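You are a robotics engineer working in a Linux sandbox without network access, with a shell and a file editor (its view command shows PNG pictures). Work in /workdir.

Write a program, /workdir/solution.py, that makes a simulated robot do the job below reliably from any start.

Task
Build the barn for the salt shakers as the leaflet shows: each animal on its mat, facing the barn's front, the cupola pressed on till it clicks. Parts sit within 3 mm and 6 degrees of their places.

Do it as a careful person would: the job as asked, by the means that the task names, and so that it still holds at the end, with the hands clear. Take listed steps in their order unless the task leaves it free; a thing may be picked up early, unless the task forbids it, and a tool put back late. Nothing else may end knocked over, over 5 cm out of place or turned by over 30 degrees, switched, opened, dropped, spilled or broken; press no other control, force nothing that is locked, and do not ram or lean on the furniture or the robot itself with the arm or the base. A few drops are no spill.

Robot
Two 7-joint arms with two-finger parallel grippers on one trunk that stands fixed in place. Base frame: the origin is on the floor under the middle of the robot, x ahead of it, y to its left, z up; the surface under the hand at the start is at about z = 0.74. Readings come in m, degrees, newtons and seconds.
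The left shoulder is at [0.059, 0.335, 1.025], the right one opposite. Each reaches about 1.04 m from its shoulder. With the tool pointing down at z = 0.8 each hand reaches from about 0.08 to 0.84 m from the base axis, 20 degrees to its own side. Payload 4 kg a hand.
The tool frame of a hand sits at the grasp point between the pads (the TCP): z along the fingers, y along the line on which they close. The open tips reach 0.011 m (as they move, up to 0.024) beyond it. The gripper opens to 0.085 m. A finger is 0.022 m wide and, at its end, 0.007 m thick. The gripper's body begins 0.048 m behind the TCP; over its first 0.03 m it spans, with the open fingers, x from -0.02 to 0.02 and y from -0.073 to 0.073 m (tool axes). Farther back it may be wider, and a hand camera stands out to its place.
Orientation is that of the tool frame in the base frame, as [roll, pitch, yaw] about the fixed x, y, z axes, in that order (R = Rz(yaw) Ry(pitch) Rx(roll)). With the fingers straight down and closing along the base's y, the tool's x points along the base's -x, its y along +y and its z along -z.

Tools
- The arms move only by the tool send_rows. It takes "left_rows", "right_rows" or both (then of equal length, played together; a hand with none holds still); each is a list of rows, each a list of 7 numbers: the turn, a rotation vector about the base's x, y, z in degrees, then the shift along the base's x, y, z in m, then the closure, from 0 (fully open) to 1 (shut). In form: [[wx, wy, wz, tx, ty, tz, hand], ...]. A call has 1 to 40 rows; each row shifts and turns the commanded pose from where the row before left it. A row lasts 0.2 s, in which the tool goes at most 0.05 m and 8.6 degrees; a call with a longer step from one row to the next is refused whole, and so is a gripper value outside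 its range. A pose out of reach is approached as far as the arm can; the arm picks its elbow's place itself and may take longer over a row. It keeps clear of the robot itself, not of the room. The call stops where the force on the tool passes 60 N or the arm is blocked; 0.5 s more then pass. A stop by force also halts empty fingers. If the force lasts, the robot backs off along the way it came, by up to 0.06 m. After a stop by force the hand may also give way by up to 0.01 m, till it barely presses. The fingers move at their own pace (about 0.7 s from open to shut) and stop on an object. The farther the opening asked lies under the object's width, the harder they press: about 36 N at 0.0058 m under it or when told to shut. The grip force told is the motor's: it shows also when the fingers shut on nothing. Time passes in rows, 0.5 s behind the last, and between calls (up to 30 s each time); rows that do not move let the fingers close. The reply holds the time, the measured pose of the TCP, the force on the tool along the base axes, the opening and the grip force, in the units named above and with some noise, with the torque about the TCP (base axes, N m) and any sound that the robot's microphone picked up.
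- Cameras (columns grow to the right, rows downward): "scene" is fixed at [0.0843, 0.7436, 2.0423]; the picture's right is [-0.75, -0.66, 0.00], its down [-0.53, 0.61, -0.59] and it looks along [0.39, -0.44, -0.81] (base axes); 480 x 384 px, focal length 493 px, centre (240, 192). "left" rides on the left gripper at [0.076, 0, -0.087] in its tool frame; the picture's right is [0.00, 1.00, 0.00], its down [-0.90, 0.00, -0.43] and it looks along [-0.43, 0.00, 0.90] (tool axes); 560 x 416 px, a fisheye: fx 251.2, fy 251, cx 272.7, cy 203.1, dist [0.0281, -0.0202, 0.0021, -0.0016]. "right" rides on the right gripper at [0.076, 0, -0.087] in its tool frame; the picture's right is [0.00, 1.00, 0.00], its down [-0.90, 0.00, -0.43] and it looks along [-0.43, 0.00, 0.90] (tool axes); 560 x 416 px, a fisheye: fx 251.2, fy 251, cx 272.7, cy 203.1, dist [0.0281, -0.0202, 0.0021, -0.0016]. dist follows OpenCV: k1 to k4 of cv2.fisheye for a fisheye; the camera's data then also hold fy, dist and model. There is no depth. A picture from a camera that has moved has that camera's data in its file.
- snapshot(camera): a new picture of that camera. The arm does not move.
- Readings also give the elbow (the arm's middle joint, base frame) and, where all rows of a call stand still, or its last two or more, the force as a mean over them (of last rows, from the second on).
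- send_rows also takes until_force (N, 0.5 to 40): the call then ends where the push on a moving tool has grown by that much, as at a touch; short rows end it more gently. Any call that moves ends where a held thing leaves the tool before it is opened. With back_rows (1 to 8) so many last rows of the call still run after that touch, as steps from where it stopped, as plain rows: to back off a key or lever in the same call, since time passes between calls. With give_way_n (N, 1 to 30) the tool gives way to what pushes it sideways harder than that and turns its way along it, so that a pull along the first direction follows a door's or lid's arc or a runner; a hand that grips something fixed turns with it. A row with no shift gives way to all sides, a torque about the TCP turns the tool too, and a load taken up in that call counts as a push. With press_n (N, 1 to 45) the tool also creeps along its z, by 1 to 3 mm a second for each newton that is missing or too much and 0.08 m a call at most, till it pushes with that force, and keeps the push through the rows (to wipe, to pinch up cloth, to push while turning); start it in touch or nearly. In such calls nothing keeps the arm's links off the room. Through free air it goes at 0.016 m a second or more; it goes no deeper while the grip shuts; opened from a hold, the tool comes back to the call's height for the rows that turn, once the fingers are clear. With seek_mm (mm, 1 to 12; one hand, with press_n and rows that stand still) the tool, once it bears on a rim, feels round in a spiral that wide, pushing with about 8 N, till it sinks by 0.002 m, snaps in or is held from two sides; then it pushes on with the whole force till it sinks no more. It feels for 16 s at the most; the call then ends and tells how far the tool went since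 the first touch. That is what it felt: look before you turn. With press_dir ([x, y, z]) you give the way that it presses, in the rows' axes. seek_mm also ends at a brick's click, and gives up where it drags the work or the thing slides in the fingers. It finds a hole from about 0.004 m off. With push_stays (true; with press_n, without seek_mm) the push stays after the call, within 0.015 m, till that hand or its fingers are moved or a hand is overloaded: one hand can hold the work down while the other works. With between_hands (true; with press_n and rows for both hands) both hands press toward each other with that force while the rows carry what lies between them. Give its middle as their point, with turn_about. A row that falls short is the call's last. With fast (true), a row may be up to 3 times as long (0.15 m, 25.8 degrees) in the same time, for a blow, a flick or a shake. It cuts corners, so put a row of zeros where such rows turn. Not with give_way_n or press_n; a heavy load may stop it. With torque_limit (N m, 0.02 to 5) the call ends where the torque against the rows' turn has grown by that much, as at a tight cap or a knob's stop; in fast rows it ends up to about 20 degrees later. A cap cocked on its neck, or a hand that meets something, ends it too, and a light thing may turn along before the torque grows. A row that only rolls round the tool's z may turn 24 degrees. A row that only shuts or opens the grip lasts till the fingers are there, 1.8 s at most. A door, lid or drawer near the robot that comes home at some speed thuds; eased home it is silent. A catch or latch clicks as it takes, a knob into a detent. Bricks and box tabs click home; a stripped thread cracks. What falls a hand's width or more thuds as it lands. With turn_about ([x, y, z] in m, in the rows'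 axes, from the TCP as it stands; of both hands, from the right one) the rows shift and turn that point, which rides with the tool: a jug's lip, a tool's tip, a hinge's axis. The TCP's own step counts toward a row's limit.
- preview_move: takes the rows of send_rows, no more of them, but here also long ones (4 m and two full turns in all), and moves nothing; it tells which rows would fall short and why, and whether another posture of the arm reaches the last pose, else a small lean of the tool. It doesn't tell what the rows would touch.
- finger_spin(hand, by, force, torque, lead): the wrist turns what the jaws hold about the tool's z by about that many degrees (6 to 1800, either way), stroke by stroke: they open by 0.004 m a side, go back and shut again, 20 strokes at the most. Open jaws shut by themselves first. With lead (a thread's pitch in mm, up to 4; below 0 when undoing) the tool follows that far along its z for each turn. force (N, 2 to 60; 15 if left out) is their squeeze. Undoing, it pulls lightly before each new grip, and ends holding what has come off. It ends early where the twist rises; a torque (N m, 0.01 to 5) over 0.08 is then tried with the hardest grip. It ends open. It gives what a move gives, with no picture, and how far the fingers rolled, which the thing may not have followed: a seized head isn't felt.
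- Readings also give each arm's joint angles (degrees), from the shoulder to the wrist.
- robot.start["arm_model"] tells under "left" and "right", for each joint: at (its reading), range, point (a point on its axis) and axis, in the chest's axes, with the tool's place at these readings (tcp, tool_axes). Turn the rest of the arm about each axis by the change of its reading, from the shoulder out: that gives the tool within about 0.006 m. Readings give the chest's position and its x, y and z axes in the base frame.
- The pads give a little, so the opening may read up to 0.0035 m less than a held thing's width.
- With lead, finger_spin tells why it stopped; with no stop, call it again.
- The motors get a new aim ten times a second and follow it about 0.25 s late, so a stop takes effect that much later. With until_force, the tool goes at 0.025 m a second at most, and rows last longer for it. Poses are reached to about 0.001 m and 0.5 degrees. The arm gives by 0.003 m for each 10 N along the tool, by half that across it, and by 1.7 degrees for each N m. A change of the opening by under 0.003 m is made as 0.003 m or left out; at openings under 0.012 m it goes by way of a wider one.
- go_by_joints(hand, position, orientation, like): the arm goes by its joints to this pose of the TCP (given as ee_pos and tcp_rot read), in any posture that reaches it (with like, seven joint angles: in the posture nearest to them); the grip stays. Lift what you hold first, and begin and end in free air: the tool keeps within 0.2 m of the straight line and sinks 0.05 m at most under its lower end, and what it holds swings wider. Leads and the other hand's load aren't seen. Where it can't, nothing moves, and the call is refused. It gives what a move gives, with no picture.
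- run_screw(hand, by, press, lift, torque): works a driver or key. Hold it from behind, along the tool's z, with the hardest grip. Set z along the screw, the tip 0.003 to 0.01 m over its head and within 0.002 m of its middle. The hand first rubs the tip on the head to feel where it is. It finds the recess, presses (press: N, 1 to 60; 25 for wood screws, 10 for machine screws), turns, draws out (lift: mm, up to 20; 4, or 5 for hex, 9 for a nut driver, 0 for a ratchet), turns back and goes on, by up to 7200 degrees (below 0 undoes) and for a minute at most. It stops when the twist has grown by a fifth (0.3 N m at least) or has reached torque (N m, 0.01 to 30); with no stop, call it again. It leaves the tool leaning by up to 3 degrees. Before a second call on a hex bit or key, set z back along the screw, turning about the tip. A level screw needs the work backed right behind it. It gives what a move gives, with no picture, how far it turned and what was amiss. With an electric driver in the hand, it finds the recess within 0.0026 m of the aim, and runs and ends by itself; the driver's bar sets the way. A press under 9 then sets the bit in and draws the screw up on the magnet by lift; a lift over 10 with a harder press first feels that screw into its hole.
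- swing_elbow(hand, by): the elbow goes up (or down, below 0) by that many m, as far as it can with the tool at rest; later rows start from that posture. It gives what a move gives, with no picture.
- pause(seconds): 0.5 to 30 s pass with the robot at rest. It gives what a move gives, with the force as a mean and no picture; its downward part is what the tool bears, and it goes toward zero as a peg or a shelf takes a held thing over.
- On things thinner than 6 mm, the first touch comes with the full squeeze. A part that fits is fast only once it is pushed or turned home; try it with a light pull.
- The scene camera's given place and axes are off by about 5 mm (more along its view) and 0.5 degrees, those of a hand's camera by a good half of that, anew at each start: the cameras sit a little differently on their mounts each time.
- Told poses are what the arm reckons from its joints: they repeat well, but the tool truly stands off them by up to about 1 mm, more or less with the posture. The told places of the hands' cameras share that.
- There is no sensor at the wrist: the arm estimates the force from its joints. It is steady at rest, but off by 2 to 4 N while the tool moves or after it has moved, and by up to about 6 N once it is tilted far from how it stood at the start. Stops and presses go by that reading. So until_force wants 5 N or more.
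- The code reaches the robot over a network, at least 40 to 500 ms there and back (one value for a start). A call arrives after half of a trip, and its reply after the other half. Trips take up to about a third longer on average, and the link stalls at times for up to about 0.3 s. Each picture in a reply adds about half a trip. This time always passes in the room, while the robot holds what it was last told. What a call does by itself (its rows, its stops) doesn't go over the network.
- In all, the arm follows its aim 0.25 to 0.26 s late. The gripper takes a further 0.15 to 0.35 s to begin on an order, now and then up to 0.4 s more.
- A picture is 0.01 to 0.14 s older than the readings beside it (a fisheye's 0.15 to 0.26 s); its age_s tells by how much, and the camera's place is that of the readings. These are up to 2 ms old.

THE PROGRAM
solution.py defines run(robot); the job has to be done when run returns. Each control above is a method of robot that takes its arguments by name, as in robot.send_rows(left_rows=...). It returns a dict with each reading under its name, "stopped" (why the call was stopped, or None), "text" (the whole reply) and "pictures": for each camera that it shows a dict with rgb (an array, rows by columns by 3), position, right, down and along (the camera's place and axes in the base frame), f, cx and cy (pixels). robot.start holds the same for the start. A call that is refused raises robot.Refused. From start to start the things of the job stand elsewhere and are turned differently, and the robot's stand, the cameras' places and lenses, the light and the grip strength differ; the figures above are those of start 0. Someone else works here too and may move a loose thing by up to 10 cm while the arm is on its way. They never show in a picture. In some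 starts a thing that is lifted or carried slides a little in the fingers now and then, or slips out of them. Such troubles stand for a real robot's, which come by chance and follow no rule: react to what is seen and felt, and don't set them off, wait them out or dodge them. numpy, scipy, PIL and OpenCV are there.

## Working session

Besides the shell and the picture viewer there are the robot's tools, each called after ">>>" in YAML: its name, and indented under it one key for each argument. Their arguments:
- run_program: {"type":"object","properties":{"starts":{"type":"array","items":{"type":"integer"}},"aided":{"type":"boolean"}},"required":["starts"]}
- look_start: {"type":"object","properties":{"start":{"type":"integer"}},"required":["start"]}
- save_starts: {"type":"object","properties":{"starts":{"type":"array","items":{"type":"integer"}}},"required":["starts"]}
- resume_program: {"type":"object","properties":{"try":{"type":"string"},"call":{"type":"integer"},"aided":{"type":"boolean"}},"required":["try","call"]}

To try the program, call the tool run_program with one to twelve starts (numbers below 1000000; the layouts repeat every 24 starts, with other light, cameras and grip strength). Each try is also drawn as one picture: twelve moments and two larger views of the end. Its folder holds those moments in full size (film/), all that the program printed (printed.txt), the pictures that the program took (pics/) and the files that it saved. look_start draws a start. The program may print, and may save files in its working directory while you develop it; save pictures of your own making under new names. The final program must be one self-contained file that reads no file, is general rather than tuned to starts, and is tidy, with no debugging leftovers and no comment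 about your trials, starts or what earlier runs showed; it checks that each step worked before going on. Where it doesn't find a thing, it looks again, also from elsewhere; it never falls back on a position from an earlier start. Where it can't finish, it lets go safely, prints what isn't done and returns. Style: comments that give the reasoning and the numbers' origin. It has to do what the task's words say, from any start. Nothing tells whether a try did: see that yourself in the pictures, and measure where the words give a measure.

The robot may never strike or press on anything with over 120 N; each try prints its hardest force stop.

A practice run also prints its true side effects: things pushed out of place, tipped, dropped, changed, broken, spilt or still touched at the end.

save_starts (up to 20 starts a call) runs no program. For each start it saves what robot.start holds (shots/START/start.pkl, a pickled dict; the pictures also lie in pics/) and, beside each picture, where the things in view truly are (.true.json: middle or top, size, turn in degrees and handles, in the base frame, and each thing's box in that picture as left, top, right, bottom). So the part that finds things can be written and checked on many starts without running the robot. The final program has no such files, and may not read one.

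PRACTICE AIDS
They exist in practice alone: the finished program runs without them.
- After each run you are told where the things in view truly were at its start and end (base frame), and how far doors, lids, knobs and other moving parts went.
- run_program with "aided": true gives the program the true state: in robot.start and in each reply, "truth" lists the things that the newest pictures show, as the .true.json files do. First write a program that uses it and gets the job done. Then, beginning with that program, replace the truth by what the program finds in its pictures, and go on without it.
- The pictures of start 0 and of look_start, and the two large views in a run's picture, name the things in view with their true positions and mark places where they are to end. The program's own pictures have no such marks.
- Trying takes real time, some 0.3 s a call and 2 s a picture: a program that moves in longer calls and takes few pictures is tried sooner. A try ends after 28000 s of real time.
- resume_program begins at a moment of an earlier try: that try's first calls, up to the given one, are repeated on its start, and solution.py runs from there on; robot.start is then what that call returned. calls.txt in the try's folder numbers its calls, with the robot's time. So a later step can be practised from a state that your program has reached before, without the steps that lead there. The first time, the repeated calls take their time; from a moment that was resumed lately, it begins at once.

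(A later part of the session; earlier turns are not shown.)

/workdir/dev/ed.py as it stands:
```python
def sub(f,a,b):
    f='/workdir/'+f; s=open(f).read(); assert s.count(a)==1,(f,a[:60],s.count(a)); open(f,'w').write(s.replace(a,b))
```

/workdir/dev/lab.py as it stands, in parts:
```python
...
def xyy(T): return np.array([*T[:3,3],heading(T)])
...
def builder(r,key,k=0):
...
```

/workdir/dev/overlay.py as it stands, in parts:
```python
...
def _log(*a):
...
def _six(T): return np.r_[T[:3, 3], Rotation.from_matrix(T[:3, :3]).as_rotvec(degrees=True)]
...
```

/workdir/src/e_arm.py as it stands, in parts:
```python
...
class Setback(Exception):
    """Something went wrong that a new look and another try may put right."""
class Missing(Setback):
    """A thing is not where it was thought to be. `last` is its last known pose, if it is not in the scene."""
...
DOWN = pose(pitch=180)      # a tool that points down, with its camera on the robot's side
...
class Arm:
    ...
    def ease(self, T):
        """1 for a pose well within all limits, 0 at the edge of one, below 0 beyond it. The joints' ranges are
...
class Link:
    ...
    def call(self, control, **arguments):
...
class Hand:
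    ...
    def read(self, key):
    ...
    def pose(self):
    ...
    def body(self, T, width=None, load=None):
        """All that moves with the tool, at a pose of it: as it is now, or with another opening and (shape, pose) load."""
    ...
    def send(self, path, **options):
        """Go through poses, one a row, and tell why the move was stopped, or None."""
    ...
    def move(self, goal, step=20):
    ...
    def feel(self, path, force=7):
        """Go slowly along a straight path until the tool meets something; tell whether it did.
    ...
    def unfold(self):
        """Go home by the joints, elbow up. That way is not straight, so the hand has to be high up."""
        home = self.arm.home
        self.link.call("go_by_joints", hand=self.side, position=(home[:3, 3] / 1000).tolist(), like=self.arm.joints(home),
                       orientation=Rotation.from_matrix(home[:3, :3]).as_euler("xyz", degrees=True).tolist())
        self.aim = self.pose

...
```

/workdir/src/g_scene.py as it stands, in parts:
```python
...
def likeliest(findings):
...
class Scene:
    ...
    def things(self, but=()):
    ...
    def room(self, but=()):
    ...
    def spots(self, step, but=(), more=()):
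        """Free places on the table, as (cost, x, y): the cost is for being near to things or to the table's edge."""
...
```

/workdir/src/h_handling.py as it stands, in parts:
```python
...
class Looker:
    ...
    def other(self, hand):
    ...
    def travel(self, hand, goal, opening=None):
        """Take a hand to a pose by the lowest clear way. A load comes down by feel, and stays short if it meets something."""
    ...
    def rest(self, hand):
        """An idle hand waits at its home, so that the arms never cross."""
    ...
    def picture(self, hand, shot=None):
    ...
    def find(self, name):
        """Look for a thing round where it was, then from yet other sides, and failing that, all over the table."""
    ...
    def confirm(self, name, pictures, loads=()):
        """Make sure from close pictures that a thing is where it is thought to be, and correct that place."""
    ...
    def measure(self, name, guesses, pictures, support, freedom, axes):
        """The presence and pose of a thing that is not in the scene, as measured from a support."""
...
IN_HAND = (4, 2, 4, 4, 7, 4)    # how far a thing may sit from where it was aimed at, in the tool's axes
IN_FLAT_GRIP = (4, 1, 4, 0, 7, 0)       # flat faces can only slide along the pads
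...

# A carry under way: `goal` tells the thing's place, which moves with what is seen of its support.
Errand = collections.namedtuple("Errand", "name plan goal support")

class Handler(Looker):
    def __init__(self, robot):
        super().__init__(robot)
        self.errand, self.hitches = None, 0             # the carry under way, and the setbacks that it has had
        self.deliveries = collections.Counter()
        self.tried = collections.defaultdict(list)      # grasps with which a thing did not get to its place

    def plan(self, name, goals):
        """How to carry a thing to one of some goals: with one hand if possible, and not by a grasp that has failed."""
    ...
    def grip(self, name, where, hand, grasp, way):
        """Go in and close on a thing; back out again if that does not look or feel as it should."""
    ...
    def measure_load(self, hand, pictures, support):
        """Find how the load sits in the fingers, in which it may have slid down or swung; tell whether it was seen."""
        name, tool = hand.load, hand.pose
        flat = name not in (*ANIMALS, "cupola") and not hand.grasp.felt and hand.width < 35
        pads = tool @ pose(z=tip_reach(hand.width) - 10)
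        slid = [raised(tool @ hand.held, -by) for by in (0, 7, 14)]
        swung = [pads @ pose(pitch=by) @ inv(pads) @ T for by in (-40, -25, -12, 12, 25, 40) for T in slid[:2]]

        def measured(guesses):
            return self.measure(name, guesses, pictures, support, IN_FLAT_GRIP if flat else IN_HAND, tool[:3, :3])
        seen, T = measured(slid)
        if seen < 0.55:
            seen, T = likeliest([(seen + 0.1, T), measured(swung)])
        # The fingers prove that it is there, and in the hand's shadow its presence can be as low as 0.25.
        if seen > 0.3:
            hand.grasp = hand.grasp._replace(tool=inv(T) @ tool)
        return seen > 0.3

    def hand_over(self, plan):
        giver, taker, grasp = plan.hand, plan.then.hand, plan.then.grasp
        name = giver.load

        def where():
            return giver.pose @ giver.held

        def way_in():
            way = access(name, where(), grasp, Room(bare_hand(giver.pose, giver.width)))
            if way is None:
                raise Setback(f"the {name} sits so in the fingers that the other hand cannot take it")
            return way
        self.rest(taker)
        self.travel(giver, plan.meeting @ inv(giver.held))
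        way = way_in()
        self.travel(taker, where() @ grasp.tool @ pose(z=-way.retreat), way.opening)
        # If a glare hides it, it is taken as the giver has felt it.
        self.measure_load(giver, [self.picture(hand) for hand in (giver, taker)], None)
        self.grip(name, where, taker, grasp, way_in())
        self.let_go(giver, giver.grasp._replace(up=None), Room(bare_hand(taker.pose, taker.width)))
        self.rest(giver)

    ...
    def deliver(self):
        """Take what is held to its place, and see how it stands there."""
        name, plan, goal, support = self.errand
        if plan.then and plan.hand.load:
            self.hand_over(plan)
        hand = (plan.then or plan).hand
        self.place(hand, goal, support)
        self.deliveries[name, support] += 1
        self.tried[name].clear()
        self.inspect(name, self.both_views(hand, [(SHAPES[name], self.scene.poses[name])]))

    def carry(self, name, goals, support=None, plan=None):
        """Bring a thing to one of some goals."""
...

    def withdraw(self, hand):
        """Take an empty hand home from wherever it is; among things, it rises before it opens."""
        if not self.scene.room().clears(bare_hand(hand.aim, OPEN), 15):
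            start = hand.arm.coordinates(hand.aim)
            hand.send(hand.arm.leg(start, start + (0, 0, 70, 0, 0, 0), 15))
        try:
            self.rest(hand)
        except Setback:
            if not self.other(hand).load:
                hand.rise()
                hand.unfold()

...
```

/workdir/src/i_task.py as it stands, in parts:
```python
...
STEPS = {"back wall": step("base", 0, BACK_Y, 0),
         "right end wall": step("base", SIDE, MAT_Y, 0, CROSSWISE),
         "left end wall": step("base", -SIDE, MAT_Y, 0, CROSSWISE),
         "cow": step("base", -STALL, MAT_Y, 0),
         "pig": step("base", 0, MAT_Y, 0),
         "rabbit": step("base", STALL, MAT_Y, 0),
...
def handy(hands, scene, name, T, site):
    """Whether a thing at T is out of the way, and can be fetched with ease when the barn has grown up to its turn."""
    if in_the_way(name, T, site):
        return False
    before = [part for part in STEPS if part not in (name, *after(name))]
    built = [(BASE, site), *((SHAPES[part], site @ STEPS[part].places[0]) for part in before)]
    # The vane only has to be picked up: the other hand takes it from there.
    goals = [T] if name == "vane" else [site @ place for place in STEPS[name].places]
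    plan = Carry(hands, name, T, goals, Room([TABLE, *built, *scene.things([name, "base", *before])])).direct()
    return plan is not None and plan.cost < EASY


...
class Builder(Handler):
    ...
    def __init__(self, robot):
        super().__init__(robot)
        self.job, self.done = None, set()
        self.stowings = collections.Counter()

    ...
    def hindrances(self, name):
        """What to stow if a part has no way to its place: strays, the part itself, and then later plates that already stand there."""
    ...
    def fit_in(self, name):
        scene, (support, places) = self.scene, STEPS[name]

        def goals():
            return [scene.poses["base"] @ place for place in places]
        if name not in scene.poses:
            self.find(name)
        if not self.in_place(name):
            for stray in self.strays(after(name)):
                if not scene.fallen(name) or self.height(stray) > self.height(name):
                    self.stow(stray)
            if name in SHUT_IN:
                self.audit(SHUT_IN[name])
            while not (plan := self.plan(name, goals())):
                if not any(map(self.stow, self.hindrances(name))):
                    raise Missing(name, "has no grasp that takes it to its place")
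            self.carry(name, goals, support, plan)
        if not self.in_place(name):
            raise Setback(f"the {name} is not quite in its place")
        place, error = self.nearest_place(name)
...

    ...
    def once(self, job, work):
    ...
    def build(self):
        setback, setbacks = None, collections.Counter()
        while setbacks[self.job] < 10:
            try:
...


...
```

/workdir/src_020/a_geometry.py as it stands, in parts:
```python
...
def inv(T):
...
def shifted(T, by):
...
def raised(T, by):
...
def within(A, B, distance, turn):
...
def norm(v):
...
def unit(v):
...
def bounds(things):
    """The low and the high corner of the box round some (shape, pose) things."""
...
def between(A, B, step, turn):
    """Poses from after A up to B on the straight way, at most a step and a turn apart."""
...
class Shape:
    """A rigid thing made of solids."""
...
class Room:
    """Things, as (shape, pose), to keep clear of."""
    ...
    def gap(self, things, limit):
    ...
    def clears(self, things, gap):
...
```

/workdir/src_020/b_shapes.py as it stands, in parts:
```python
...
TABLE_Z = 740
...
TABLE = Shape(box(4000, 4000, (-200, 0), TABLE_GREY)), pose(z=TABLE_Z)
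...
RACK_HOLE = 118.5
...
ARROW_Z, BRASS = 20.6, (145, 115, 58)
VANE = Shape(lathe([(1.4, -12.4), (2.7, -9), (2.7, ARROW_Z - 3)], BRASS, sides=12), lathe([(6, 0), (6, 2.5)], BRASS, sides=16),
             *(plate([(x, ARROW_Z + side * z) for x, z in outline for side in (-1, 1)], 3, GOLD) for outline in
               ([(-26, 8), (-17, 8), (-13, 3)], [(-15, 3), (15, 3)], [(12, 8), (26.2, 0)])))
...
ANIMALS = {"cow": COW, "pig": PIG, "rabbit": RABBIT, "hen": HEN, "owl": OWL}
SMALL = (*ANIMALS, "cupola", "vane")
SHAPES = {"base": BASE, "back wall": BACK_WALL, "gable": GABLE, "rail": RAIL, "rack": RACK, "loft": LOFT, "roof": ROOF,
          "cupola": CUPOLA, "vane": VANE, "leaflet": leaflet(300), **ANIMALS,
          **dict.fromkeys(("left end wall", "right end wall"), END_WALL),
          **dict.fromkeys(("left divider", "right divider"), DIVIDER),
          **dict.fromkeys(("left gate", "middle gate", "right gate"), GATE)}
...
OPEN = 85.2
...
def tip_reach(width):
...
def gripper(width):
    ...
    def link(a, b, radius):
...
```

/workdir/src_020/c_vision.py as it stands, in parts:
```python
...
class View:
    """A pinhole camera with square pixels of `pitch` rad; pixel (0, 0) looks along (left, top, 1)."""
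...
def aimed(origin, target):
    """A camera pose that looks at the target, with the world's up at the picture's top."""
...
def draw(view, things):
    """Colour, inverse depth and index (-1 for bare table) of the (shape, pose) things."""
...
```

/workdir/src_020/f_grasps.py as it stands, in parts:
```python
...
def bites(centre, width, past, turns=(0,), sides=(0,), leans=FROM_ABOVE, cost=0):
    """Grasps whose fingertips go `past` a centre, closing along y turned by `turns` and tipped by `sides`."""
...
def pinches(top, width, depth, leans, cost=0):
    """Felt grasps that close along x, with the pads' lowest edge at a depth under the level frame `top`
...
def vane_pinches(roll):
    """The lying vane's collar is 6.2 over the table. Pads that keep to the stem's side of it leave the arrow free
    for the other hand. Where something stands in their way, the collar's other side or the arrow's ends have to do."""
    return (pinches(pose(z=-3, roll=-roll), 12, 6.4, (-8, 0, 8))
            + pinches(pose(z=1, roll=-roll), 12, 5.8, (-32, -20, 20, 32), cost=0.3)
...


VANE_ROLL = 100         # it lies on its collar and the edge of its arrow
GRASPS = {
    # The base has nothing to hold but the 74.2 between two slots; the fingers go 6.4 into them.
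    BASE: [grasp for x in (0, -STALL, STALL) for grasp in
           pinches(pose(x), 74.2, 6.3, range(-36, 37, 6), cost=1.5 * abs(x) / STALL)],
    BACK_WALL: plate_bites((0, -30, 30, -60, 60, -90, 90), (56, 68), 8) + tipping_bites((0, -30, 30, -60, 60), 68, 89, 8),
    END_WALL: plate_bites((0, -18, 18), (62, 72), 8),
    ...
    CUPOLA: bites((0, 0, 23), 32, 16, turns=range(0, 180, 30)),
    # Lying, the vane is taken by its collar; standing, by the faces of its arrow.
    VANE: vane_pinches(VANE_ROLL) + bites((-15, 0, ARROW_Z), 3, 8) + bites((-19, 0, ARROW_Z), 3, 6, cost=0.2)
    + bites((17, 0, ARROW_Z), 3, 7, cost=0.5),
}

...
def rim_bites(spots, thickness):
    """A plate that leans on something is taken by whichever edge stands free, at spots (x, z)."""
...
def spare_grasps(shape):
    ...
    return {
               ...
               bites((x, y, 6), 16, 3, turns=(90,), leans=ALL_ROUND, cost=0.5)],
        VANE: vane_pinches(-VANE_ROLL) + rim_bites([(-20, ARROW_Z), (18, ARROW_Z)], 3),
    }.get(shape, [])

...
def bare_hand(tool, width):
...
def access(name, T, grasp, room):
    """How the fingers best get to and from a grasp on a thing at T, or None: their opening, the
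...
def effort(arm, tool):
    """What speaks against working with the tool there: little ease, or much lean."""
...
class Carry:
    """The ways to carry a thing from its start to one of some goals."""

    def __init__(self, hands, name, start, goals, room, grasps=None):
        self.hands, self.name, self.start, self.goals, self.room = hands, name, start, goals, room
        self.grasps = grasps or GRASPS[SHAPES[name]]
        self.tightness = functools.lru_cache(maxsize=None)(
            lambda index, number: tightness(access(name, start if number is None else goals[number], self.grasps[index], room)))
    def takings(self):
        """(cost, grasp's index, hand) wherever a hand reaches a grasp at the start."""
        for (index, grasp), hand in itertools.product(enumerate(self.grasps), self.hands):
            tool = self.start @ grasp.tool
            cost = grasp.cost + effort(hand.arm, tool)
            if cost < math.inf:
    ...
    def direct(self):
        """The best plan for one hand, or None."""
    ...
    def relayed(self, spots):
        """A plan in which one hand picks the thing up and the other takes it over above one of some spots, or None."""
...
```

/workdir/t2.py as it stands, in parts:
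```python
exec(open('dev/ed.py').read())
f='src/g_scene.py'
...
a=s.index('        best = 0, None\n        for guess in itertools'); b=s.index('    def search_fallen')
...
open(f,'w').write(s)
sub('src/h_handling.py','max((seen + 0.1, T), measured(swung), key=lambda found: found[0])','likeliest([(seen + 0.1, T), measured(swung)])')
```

```bash
cd /workdir && cat > t.py <<'EOF'
exec(open('dev/ed.py').read())
# 3. load measure
sub('src/h_handling.py','''        flat = name not in (*ANIMALS, "cupola") and not hand.grasp.felt and hand.width < 35
        pads = tool @ pose(z=tip_reach(hand.width) - 10)
        slid = [raised(tool @ hand.held, -by) for by in (0, 7, 14)]
        swung = [pads @ pose(pitch=by) @ inv(pads) @ T for by in (-40, -25, -12, 12, 25, 40) for T in slid[:2]]

        def measured(guesses):
            return self.measure(name, guesses, pictures, support, IN_FLAT_GRIP if flat else IN_HAND, tool[:3, :3])
        seen, T = measured(slid)
        if seen < 0.55:
            seen, T = likeliest([(seen + 0.1, T), measured(swung)])
''','''        flat = name not in SMALL and not hand.grasp.felt and hand.width < 35
        pads = tool @ pose(z=tip_reach(hand.width) - (3 if hand.grasp.felt else 10))
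        slips = [*itertools.product((0, -15, 15, -35, 35, -55, 55, -80, 80), (0, 8)), (0, 15)]
        guesses = [raised(pads @ pose(pitch=swing) @ inv(pads) @ tool @ hand.held, -slide) for swing, slide in slips]
        seen, T = self.measure(name, guesses, pictures, support, IN_FLAT_GRIP if flat else IN_HAND, tool[:3, :3])
''')
# 4. vane grasps
sub('src/f_grasps.py','pinches(pose(z=-3, roll=-roll), 12, 6.4, (-8, 0, 8))','pinches(pose(z=-5.5, roll=-roll), 12, 6.4, (-8, 0, 8))')
sub('src/f_grasps.py','''    # Lying, the vane is taken by its collar; standing, by the faces of its arrow.
    VANE: vane_pinches(VANE_ROLL) + bites((-15, 0, ARROW_Z), 3, 8) + bites((-19, 0, ARROW_Z), 3, 6, cost=0.2)
    + bites((17, 0, ARROW_Z), 3, 7, cost=0.5),
''','''    # Lying, the vane is taken by its collar; standing, by its stem with the arrow between the pads, or else by the arrow.
    VANE: vane_pinches(VANE_ROLL) + vane_pinches(-VANE_ROLL) + bites((0, 0, 13), 5.4, 5) + bites((-15, 0, ARROW_Z), 3, 8, cost=1.5)
    + bites((-19, 0, ARROW_Z), 3, 6, cost=1.7) + bites((17, 0, ARROW_Z), 3, 7, cost=2),
''')
sub('src/f_grasps.py','''VANE: vane_pinches(-VANE_ROLL) + rim_bites(''','''VANE: rim_bites(''')
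# 5. replanning
sub('src/f_grasps.py','''    """The ways to carry a thing from its start to one of some goals."""

    def __init__(self, hands, name, start, goals, room, grasps=None):
        self.hands, self.name, self.start, self.goals, self.room = hands, name, start, goals, room
        self.grasps = grasps or GRASPS[SHAPES[name]]
''','''    """The ways to carry a thing from its start to one of some goals. A holder has it in its fingers already."""

    def __init__(self, hands, name, start, goals, room, grasps=None, holder=None):
        self.hands, self.name, self.start, self.goals, self.room, self.holder = hands, name, start, goals, room, holder
        self.grasps = ([holder.grasp._replace(up=None)] if holder else []) + (grasps or GRASPS[SHAPES[name]])
''')
sub('src/f_grasps.py','''        for (index, grasp), hand in itertools.product(enumerate(self.grasps), self.hands):
            tool = self.start @ grasp.tool
''','''        if self.holder:
            yield 0, 0, self.holder
            return
        for (index, grasp), hand in itertools.product(enumerate(self.grasps), self.hands):
            tool = self.start @ grasp.tool
''')
sub('src/h_handling.py','''    def hand_over(self, plan):
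        giver, taker, grasp = plan.hand, plan.then.hand, plan.then.grasp
        name = giver.load

        def where():
            return giver.pose @ giver.held

        def way_in():
            way = access(name, where(), grasp, Room(bare_hand(giver.pose, giver.width)))
            if way is None:
                raise Setback(f"the {name} sits so in the fingers that the other hand cannot take it")
            return way
        self.rest(taker)
        self.travel(giver, plan.meeting @ inv(giver.held))
        way = way_in()
        self.travel(taker, where() @ grasp.tool @ pose(z=-way.retreat), way.opening)
        # If a glare hides it, it is taken as the giver has felt it.
        self.measure_load(giver, [self.picture(hand) for hand in (giver, taker)], None)
        self.grip(name, where, taker, grasp, way_in())
''','''    def hand_over(self):
        name, plan, goal, _ = self.errand
        giver, taker = plan.hand, plan.then.hand

        def where():
            return giver.pose @ giver.held

        def way_in():
            """None if the thing has slid or swung so far in the giver's fingers that the plan no longer fits."""
            return within(giver.grasp.tool, plan.grasp.tool, 12, 15) and access(
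                name, where(), plan.then.grasp, Room(bare_hand(giver.pose, giver.width))) or None
        self.rest(taker)
        if not way_in():
            plan = Carry(self.hands, name, where(), [goal()], self.scene.room(), holder=giver).relayed(list(self.scene.spots(60)))
            if plan is None:
                raise Setback(f"the {name} sits so in the fingers that the other hand cannot take it")
            self.errand = self.errand._replace(plan=plan)
        self.travel(giver, plan.meeting @ inv(giver.held))
        way = way_in()
        if way:
            self.travel(taker, where() @ plan.then.grasp.tool @ pose(z=-way.retreat), way.opening)
            # If a glare hides it, it is taken as the giver has felt it.
            self.measure_load(giver, [self.picture(hand) for hand in (giver, taker)], None)
            way = way_in()
        if not way:
            raise Setback(f"the {name} has shifted in the fingers")
        self.grip(name, where, taker, plan.then.grasp, way)
''')
sub('src/h_handling.py','self.hand_over(plan)','self.hand_over()')
sub('src/i_task.py','while setbacks[self.job] < 10:','while setbacks[self.job] < 20:')
# 7. handy for the vane
sub('src/i_task.py','''    # The vane only has to be picked up: the other hand takes it from there.
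    goals = [T] if name == "vane" else [site @ place for place in STEPS[name].places]
    plan = Carry(hands, name, T, goals, Room([TABLE, *built, *scene.things([name, "base", *before])])).direct()
''','''    room, goals = Room([TABLE, *built, *scene.things([name, "base", *before])]), [site @ place for place in STEPS[name].places]
    if name == "vane":      # it only has to be picked up, by a hand whose fellow can take it from there
        hands = [giver for giver, taker in (hands, hands[::-1]) if Carry([taker], name, goals[0], goals, room).direct()]
        goals = [T]
    plan = Carry(hands, name, T, goals, room).direct()
''')
EOF
python t.py && (timeout 570 python dev/mock.py 0 1 2 3 4 5 6 7 8 9 10 11 > v/m1.txt 2>&1 & timeout 570 python dev/mock.py 12 13 14 15 16 17 18 19 20 21 22 23 > v/m2.txt 2>&1; wait; cat v/m1.txt v/m2.txt | cut -c1-200)
```

```text
0 OK base [590.  35. 760. -80.] moves 22 oneview 0 sim 1059s calls 323 pics 149 cpu 32s [(4.6, 'vane*')]
1 OK base [ 570.  -10.  760. -120.] moves 23 oneview 0 sim 1099s calls 335 pics 153 cpu 112s [(2.4, 'base'), (3.1, 'vane*')]
2 OK base [590. -55. 760. -90.] moves 22 oneview 0 sim 1057s calls 322 pics 148 cpu 27s [(3.3, 'vane*')]
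3 OK base [ 590.   35.  760. -100.] moves 22 oneview 0 sim 1087s calls 328 pics 149 cpu 28s [(3.7, 'vane*')]
4 OK base [590. -55. 760. -80.] moves 24 oneview 0 sim 1169s calls 358 pics 160 cpu 30s [(3.6, 'vane*'), (5.6, 'base')]
5 OK base [ 470.  -10.  760. -100.] moves 24 oneview 0 sim 1199s calls 349 pics 158 cpu 33s [(2.2, 'vane*'), (2.9, 'base')]
6 OK base [610. -40. 760. -90.] moves 21 oneview 0 sim 987s calls 302 pics 144 cpu 26s [(4.1, 'vane*')]
7 OK base [570.  35. 760. -90.] moves 21 oneview 0 sim 1069s calls 311 pics 143 cpu 26s [(3.4, 'vane*')]
8 OK base [560.  73. 760. -92.] moves 19 oneview 0 sim 945s calls 281 pics 132 cpu 25s [(4.3, 'vane*')]
9 OK base [530.   5. 760. -90.] moves 23 oneview 0 sim 1128s calls 337 pics 153 cpu 30s [(3.1, 'vane*')]
10 OK base [610. -85. 760. -90.] moves 21 oneview 0 sim 1025s calls 308 pics 143 cpu 26s [(2.2, 'gable'), (3.5, 'back wall'), (3.6, 'vane*')]
11 OK base [550. -25. 760. -90.] moves 22 oneview 0 sim 1034s calls 318 pics 148 cpu 29s [(3.8, 'vane*')]
12 OK base [570.  80. 760. -90.] moves 23 oneview 0 sim 1124s calls 338 pics 154 cpu 66s [(2.7, 'vane'), (3.9, 'vane*')]
13 OK base [ 570.    5.  760. -100.] moves 22 oneview 0 sim 1092s calls 327 pics 148 cpu 31s [(4.2, 'vane*')]
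14 OK base [610. -25. 760. -90.] moves 22 oneview 0 sim 1070s calls 322 pics 149 cpu 28s [(4.7, 'vane*')]
15 OK base [560. -45. 760. -84.] moves 19 oneview 0 sim 898s calls 274 pics 132 cpu 25s [(3.4, 'vane*')]
16 OK base [ 490.   50.  760. -100.] moves 20 oneview 0 sim 997s calls 298 pics 138 cpu 27s [(2.4, 'vane*')]
17 OK base [610. -70. 760. -90.] moves 21 oneview 0 sim 990s calls 302 pics 143 cpu 27s [(3.6, 'vane*')]
18 OK base [ 610. -100.  760.  -80.] moves 21 oneview 0 sim 1002s calls 305 pics 143 cpu 25s [(3.9, 'vane*')]
19 OK base [610. -25. 760. -90.] moves 23 oneview 0 sim 1098s calls 336 pics 155 cpu 28s [(2.3, 'back wall'), (3.8, 'vane*')]
20 OK base [ 470.  -25.  760. -110.] moves 24 oneview 0 sim 1151s calls 344 pics 158 cpu 32s [(2.9, 'vane*')]
21 OK base [550. -25. 760. -90.] moves 20 oneview 0 sim 955s calls 293 pics 138 cpu 25s [(3.1, 'vane*')]
22 OK base [573. -79. 760. -97.] moves 19 oneview 0 sim 888s calls 273 pics 132 cpu 25s [(2.9, 'vane*')]
23 OK base [ 590. -100.  760.  -90.] moves 23 oneview 0 sim 1085s calls 334 pics 154 cpu 28s [(2.5, 'base'), (4.1, 'vane*')]
```

```bash
cd /workdir && cat > t.py <<'EOF'
exec(open('dev/ed.py').read())
sub('src/h_handling.py','''    def withdraw(self, hand):''','''    def shove(self, name):
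        """Push a thing to where it has more room or is nearer, and find it there. Tell whether there was a way to."""
        scene, old = self.scene, self.scene.poses[name]
        hand, start, shift = next(sweeps(self.hands, scene, name), (None,) * 3)
        if hand is None:
            return False
        self.rest(self.other(hand))
        self.travel(hand, raised(start, 70), 0)
        self.confirm(name, [self.picture(hand)])
        start = shifted(start, (scene.poses[name] - old)[:3, 3])
        hand.move(raised(start, 70), 8)
        hand.feel(between(hand.aim, raised(start, -SKIM - 1), 3, 2))
        if hand.pose[2, 3] < start[2, 3] + 2:
            hand.send([raised(hand.aim, SKIM)])
            start = hand.aim
            hand.feel(between(start, shifted(start, shift), 4, 2), force=10)
            scene.move(name, shifted(scene.poses[name], (hand.aim - start)[:3, 3] * (1, 1, 0)))
            hand.send([shifted(hand.aim, -4 * unit(shift))])
        hand.move(raised(hand.aim, 70), 8)
        self.find(name)
        return True

    def withdraw(self, hand):''')
sub('src/h_handling.py','''# A carry under way:''','''SKIM = 1.5                      # fingertips that push a thing go this high over what it lies on

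# A carry under way:''')
sub('src/h_handling.py','''class Handler(Looker):''','''def sweeps(hands, scene, name):
    """Ways for the shut fingertips to push a thing to a better place, best first, as (hand, tool's first pose, shift)."""
    shape, T = SHAPES[name], scene.poses[name]
    low, high = bounds([(shape, T)])
    floor, middle = max(low[2], TABLE_Z), (low + high) / 2
    itself, beside = Room([(shape, T)]), Room([thing for thing in scene.things([name]) if bounds([thing])[1][2] > floor + 3])

    def drawback(shift):
        """For being near other things, outside the hands' easy reach, or near the table's edge."""
        at = (middle + shift)[:2]
        easy, safe = np.clip(at, (400, -400), (620, 400)), np.clip(at, scene.extent[0][:2] + 30, scene.extent[1][:2] - 30)
        return (60 - beside.gap([(shape, shifted(T, shift))], 60)) / 20 + norm(at - easy) / 50 + norm(at - safe) / 10 + norm(shift) / 100
    shifts = [far * pose(yaw=bearing)[:3, 0] for bearing in range(0, 360, 20) for far in (40, 70, 110)]
    rated, now = [(drawback(shift), shift) for shift in shifts], drawback(np.zeros(3))
    for cost, shift in sorted(rated, key=lambda option: option[0]):
        if cost > now - 0.3 or not beside.clears([(shape, shifted(T, shift * share)) for share in (0.25, 0.5, 0.75)], 1):
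            continue
        behind = pose(*middle[:2], floor + SKIM, math.degrees(math.atan2(-shift[1], -shift[0])))
        stances = [(hand, behind @ pose(0, aside, yaw=turn, pitch=pitch, roll=roll) @ pose(z=tip_reach(0) + 0.15 * abs(pitch + roll)) @ DOWN, aside)
                   for hand in hands for aside in (0, -8, 8, -16, 16) for turn in (0, 90, 180, 270)
                   for pitch, roll in ((0, 0), (-30, 0), (30, 0), (0, -30), (0, 30))]
        stances = [(effort(hand.arm, tool) + abs(aside) / 20, hand, tool) for hand, tool, aside in stances]
        for _, hand, tool in sorted((option for option in stances if option[0] < math.inf), key=lambda option: option[0])[:40]:
            # The fingers come down just behind the thing, in a line that meets it.
            lined = (shifted(tool, -back * unit(shift)) for back in itertools.count(0, 2))
            start = next(U for U in lined if itself.clears([(gripper(0), raised(U, up)) for up in (0, 10, 25, 50)], 2.5))
            way = [raised(start, up) for up in (10, 25, 50)] + [shifted(start, shift * share) for share in np.linspace(0, 1, 6)]
            if (not within(start, tool, 1, 1) and all(hand.arm.ease(U) > 0 and beside.clears(hand.body(U, 0), 2) for U in way)
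                    and beside.clears(hand.body(raised(way[-1], 70), OPEN), 10)):
                yield hand, start, shift


class Handler(Looker):''')
sub('src/i_task.py','''                if not any(map(self.stow, self.hindrances(name))):
                    raise Missing(name, "has no grasp that takes it to its place")
''','''                if not any(map(self.stow, self.hindrances(name))):
                    self.shovings[name] += 1
                    if scene.supports[name] or self.shovings[name] > 5 or not self.shove(name):
                        raise Missing(name, "has no grasp that takes it to its place")
''')
sub('src/i_task.py','self.stowings = collections.Counter()','self.stowings, self.shovings = collections.Counter(), collections.Counter()')
EOF
python t.py && cat > t.py <<'EOF'
exec(open('dev/lab.py').read())
b=builder('020_start60','vane'); sc=b.scene
print(xyy(sc.poses['vane']),xyy(sc.poses['rack']),xyy(sc.poses['base']),sc.extent)
t=time.time(); print(b.plan('vane',[sc.poses['base']@STEPS['vane'].places[0]]) is not None, time.time()-t)
t=time.time(); S=list(itertools.islice(sweeps(b.hands,sc,'vane'),3)); print(time.time()-t)
for h,st,sh in S: print(h.side,xyy(st),st[:3,2],sh,xyy(sc.poses['vane']))
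h,st,sh=S[0]; c=sc.poses['vane'][:3,3]
ims=[]
for eye in ((0,1,400),(-250,0,200),(0,-250,200)):
    v=View(aimed(c+eye,c),0.5/norm(eye),-80/norm(eye),-80/norm(eye),320,320)
    pads=Shape(*gripper(0).solids[:4],shaded=False)
    ims.append(draw(v,sc.things()+[(pads,st),(VANE,shifted(sc.poses['vane'],sh))])[0])
cv2.imwrite('v/a.png',np.uint8(np.hstack(ims)[...,::-1]))
EOF
python t.py
```

```text
[ 414.33  291.39  746.2  -149.42] [579.43 393.44 756.   -89.98] [571.65  80.3  760.   -90.79] (array([ 381.09, -378.64,  739.76]), array([928.58, 527.9 , 899.  ]))
False 1.373499870300293
0.09943604469299316Traceback (most recent call last):
  File "/workdir/t.py", line 7, in <module>
    h,st,sh=S[0]; c=sc.poses['vane'][:3,3]
            ~^^^
IndexError: list index out of range
```

```bash
cd /workdir && cat > t.py <<'EOF'
exec(open('dev/lab.py').read())
b=builder('020_start60','vane'); sc=b.scene; T=sc.poses['vane']
R=Room(sc.things(['vane']))
for sh in [(0,0),(0,-40),(0,-70),(0,-110),(-14,-38),(-24,-66),(-38,-103)]: print(sh,R.gap([(VANE,shifted(T,(*sh,0)))],60))
c=T[:3,3]; v=View(aimed(c+(-1,0,800),c),1/800,-200/800,-200/800,400,400)
cv2.imwrite('v/a.png',np.uint8(draw(v,sc.things())[0][...,::-1]))
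EOF
python t.py
```

```text
(0, 0) 3.9160642662619978
(0, -40) 3.9304494504225147
(0, -70) 8.078983210819757
(0, -110) 39.73646564658711
(-14, -38) 17.929729285880313
(-24, -66) 27.93979826812543
(-38, -103) 46.09084853041654
```

View /workdir/v/a.png

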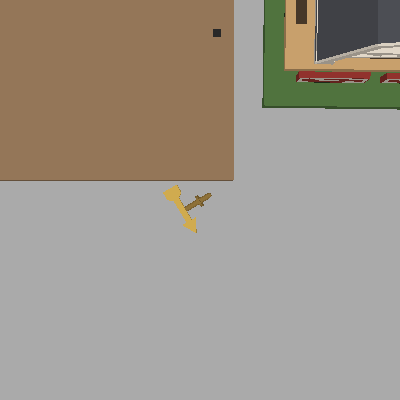

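```bash
cd /workdir && cat > t.py <<'EOF'
exec(open('dev/ed.py').read())
sub('src/h_handling.py','scene.extent[0][:2] + 30, scene.extent[1][:2] - 30','scene.extent[0][:2] + 15, scene.extent[1][:2] - 15')
sub('src/h_handling.py','norm(shift) / 100\n','norm(shift) / 200\n')
sub('src/h_handling.py','for bearing in range(0, 360, 20) for far in (40, 70, 110)','for bearing in range(0, 360, 15) for far in (40, 80, 120)')
EOF
python t.py && cat > t.py <<'EOF'
exec(open('dev/lab.py').read())
b=builder('020_start60','vane'); sc=b.scene
t=time.time(); S=list(itertools.islice(sweeps(b.hands,sc,'vane'),3)); print(time.time()-t)
for h,st,sh in S: print(h.side,xyy(st),st[:3,2],sh,xyy(sc.poses['vane']))
h,st,sh=S[0]; c=sc.poses['vane'][:3,3]
ims=[]
for eye in ((-1,0,400),(-250,0,200),(0,-250,200)):
    v=View(aimed(c+eye,c),0.8/norm(eye),-128/norm(eye),-128/norm(eye),320,320)
    pads=Shape(*gripper(0).solids[:4],shaded=False)
    ims.append(draw(v,sc.things()+[(pads,st),(VANE,shifted(sc.poses['vane'],sh))])[0])
cv2.imwrite('v/a.png',np.uint8(np.hstack(ims)[...,::-1]))
EOF
python t.py
```

```text
0.22381043434143066
left [406.06 336.4  765.73  -0.  ] [-0.  0. -1.] [  -0. -120.   -0.] [ 414.33  291.39  746.2  -149.42]
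left [406.06 338.4  765.73 -90.  ] [ 0.  0. -1.] [  -0. -120.   -0.] [ 414.33  291.39  746.2  -149.42]
left [406.06 338.4  765.73  90.  ] [-0. -0. -1.] [  -0. -120.   -0.] [ 414.33  291.39  746.2  -149.42]
```

View /workdir/v/a.png

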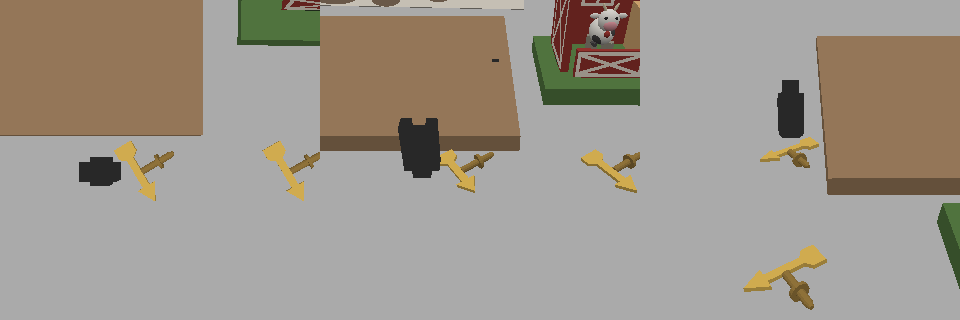

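```bash
cd /workdir && cat > dev/test_vane.py <<'EOF'

def assemble():
    b.once("survey", b.survey); b.job = 'vane'
    def flip():
        h = b.hands[1]; b.rest(b.hands[0]); b.rest(h); home = h.arm.home
        try: b.link.call("go_by_joints", hand='right', position=(home[:3, 3] / 1000).tolist(), like=[85,-26,83,91,25,92,28], orientation=Rotation.from_matrix(home[:3, :3]).as_euler("xyz", degrees=True).tolist())
        except Setback: pass
        h.aim = h.pose; b.rest(h)
    b.once("flip", flip)
    if 'vane' not in b.scene.poses: b.find('vane')
    goals = lambda: [b.scene.poses['rack'] @ pose(RACK_HOLE, yaw=y) for y in range(0, 360, 30)]
    if not b.deliveries['vane', 'rack']:
        def first(): _log('shove', b.shove('vane'))
        b.once('shove', first)
        for _ in range(3):
            if b.plan('vane', goals()) or not b.shove('vane'): break
        else: raise SystemExit
        if not b.plan('vane', goals()): raise SystemExit
        b.carry('vane', goals, 'rack')
    _log('vane in rack', _six(inv(b.scene.poses['rack']) @ b.scene.poses['vane'])); raise SystemExit
b.assemble = assemble
EOF
python build.py dev test=vane
```

```text
2589 lines
```

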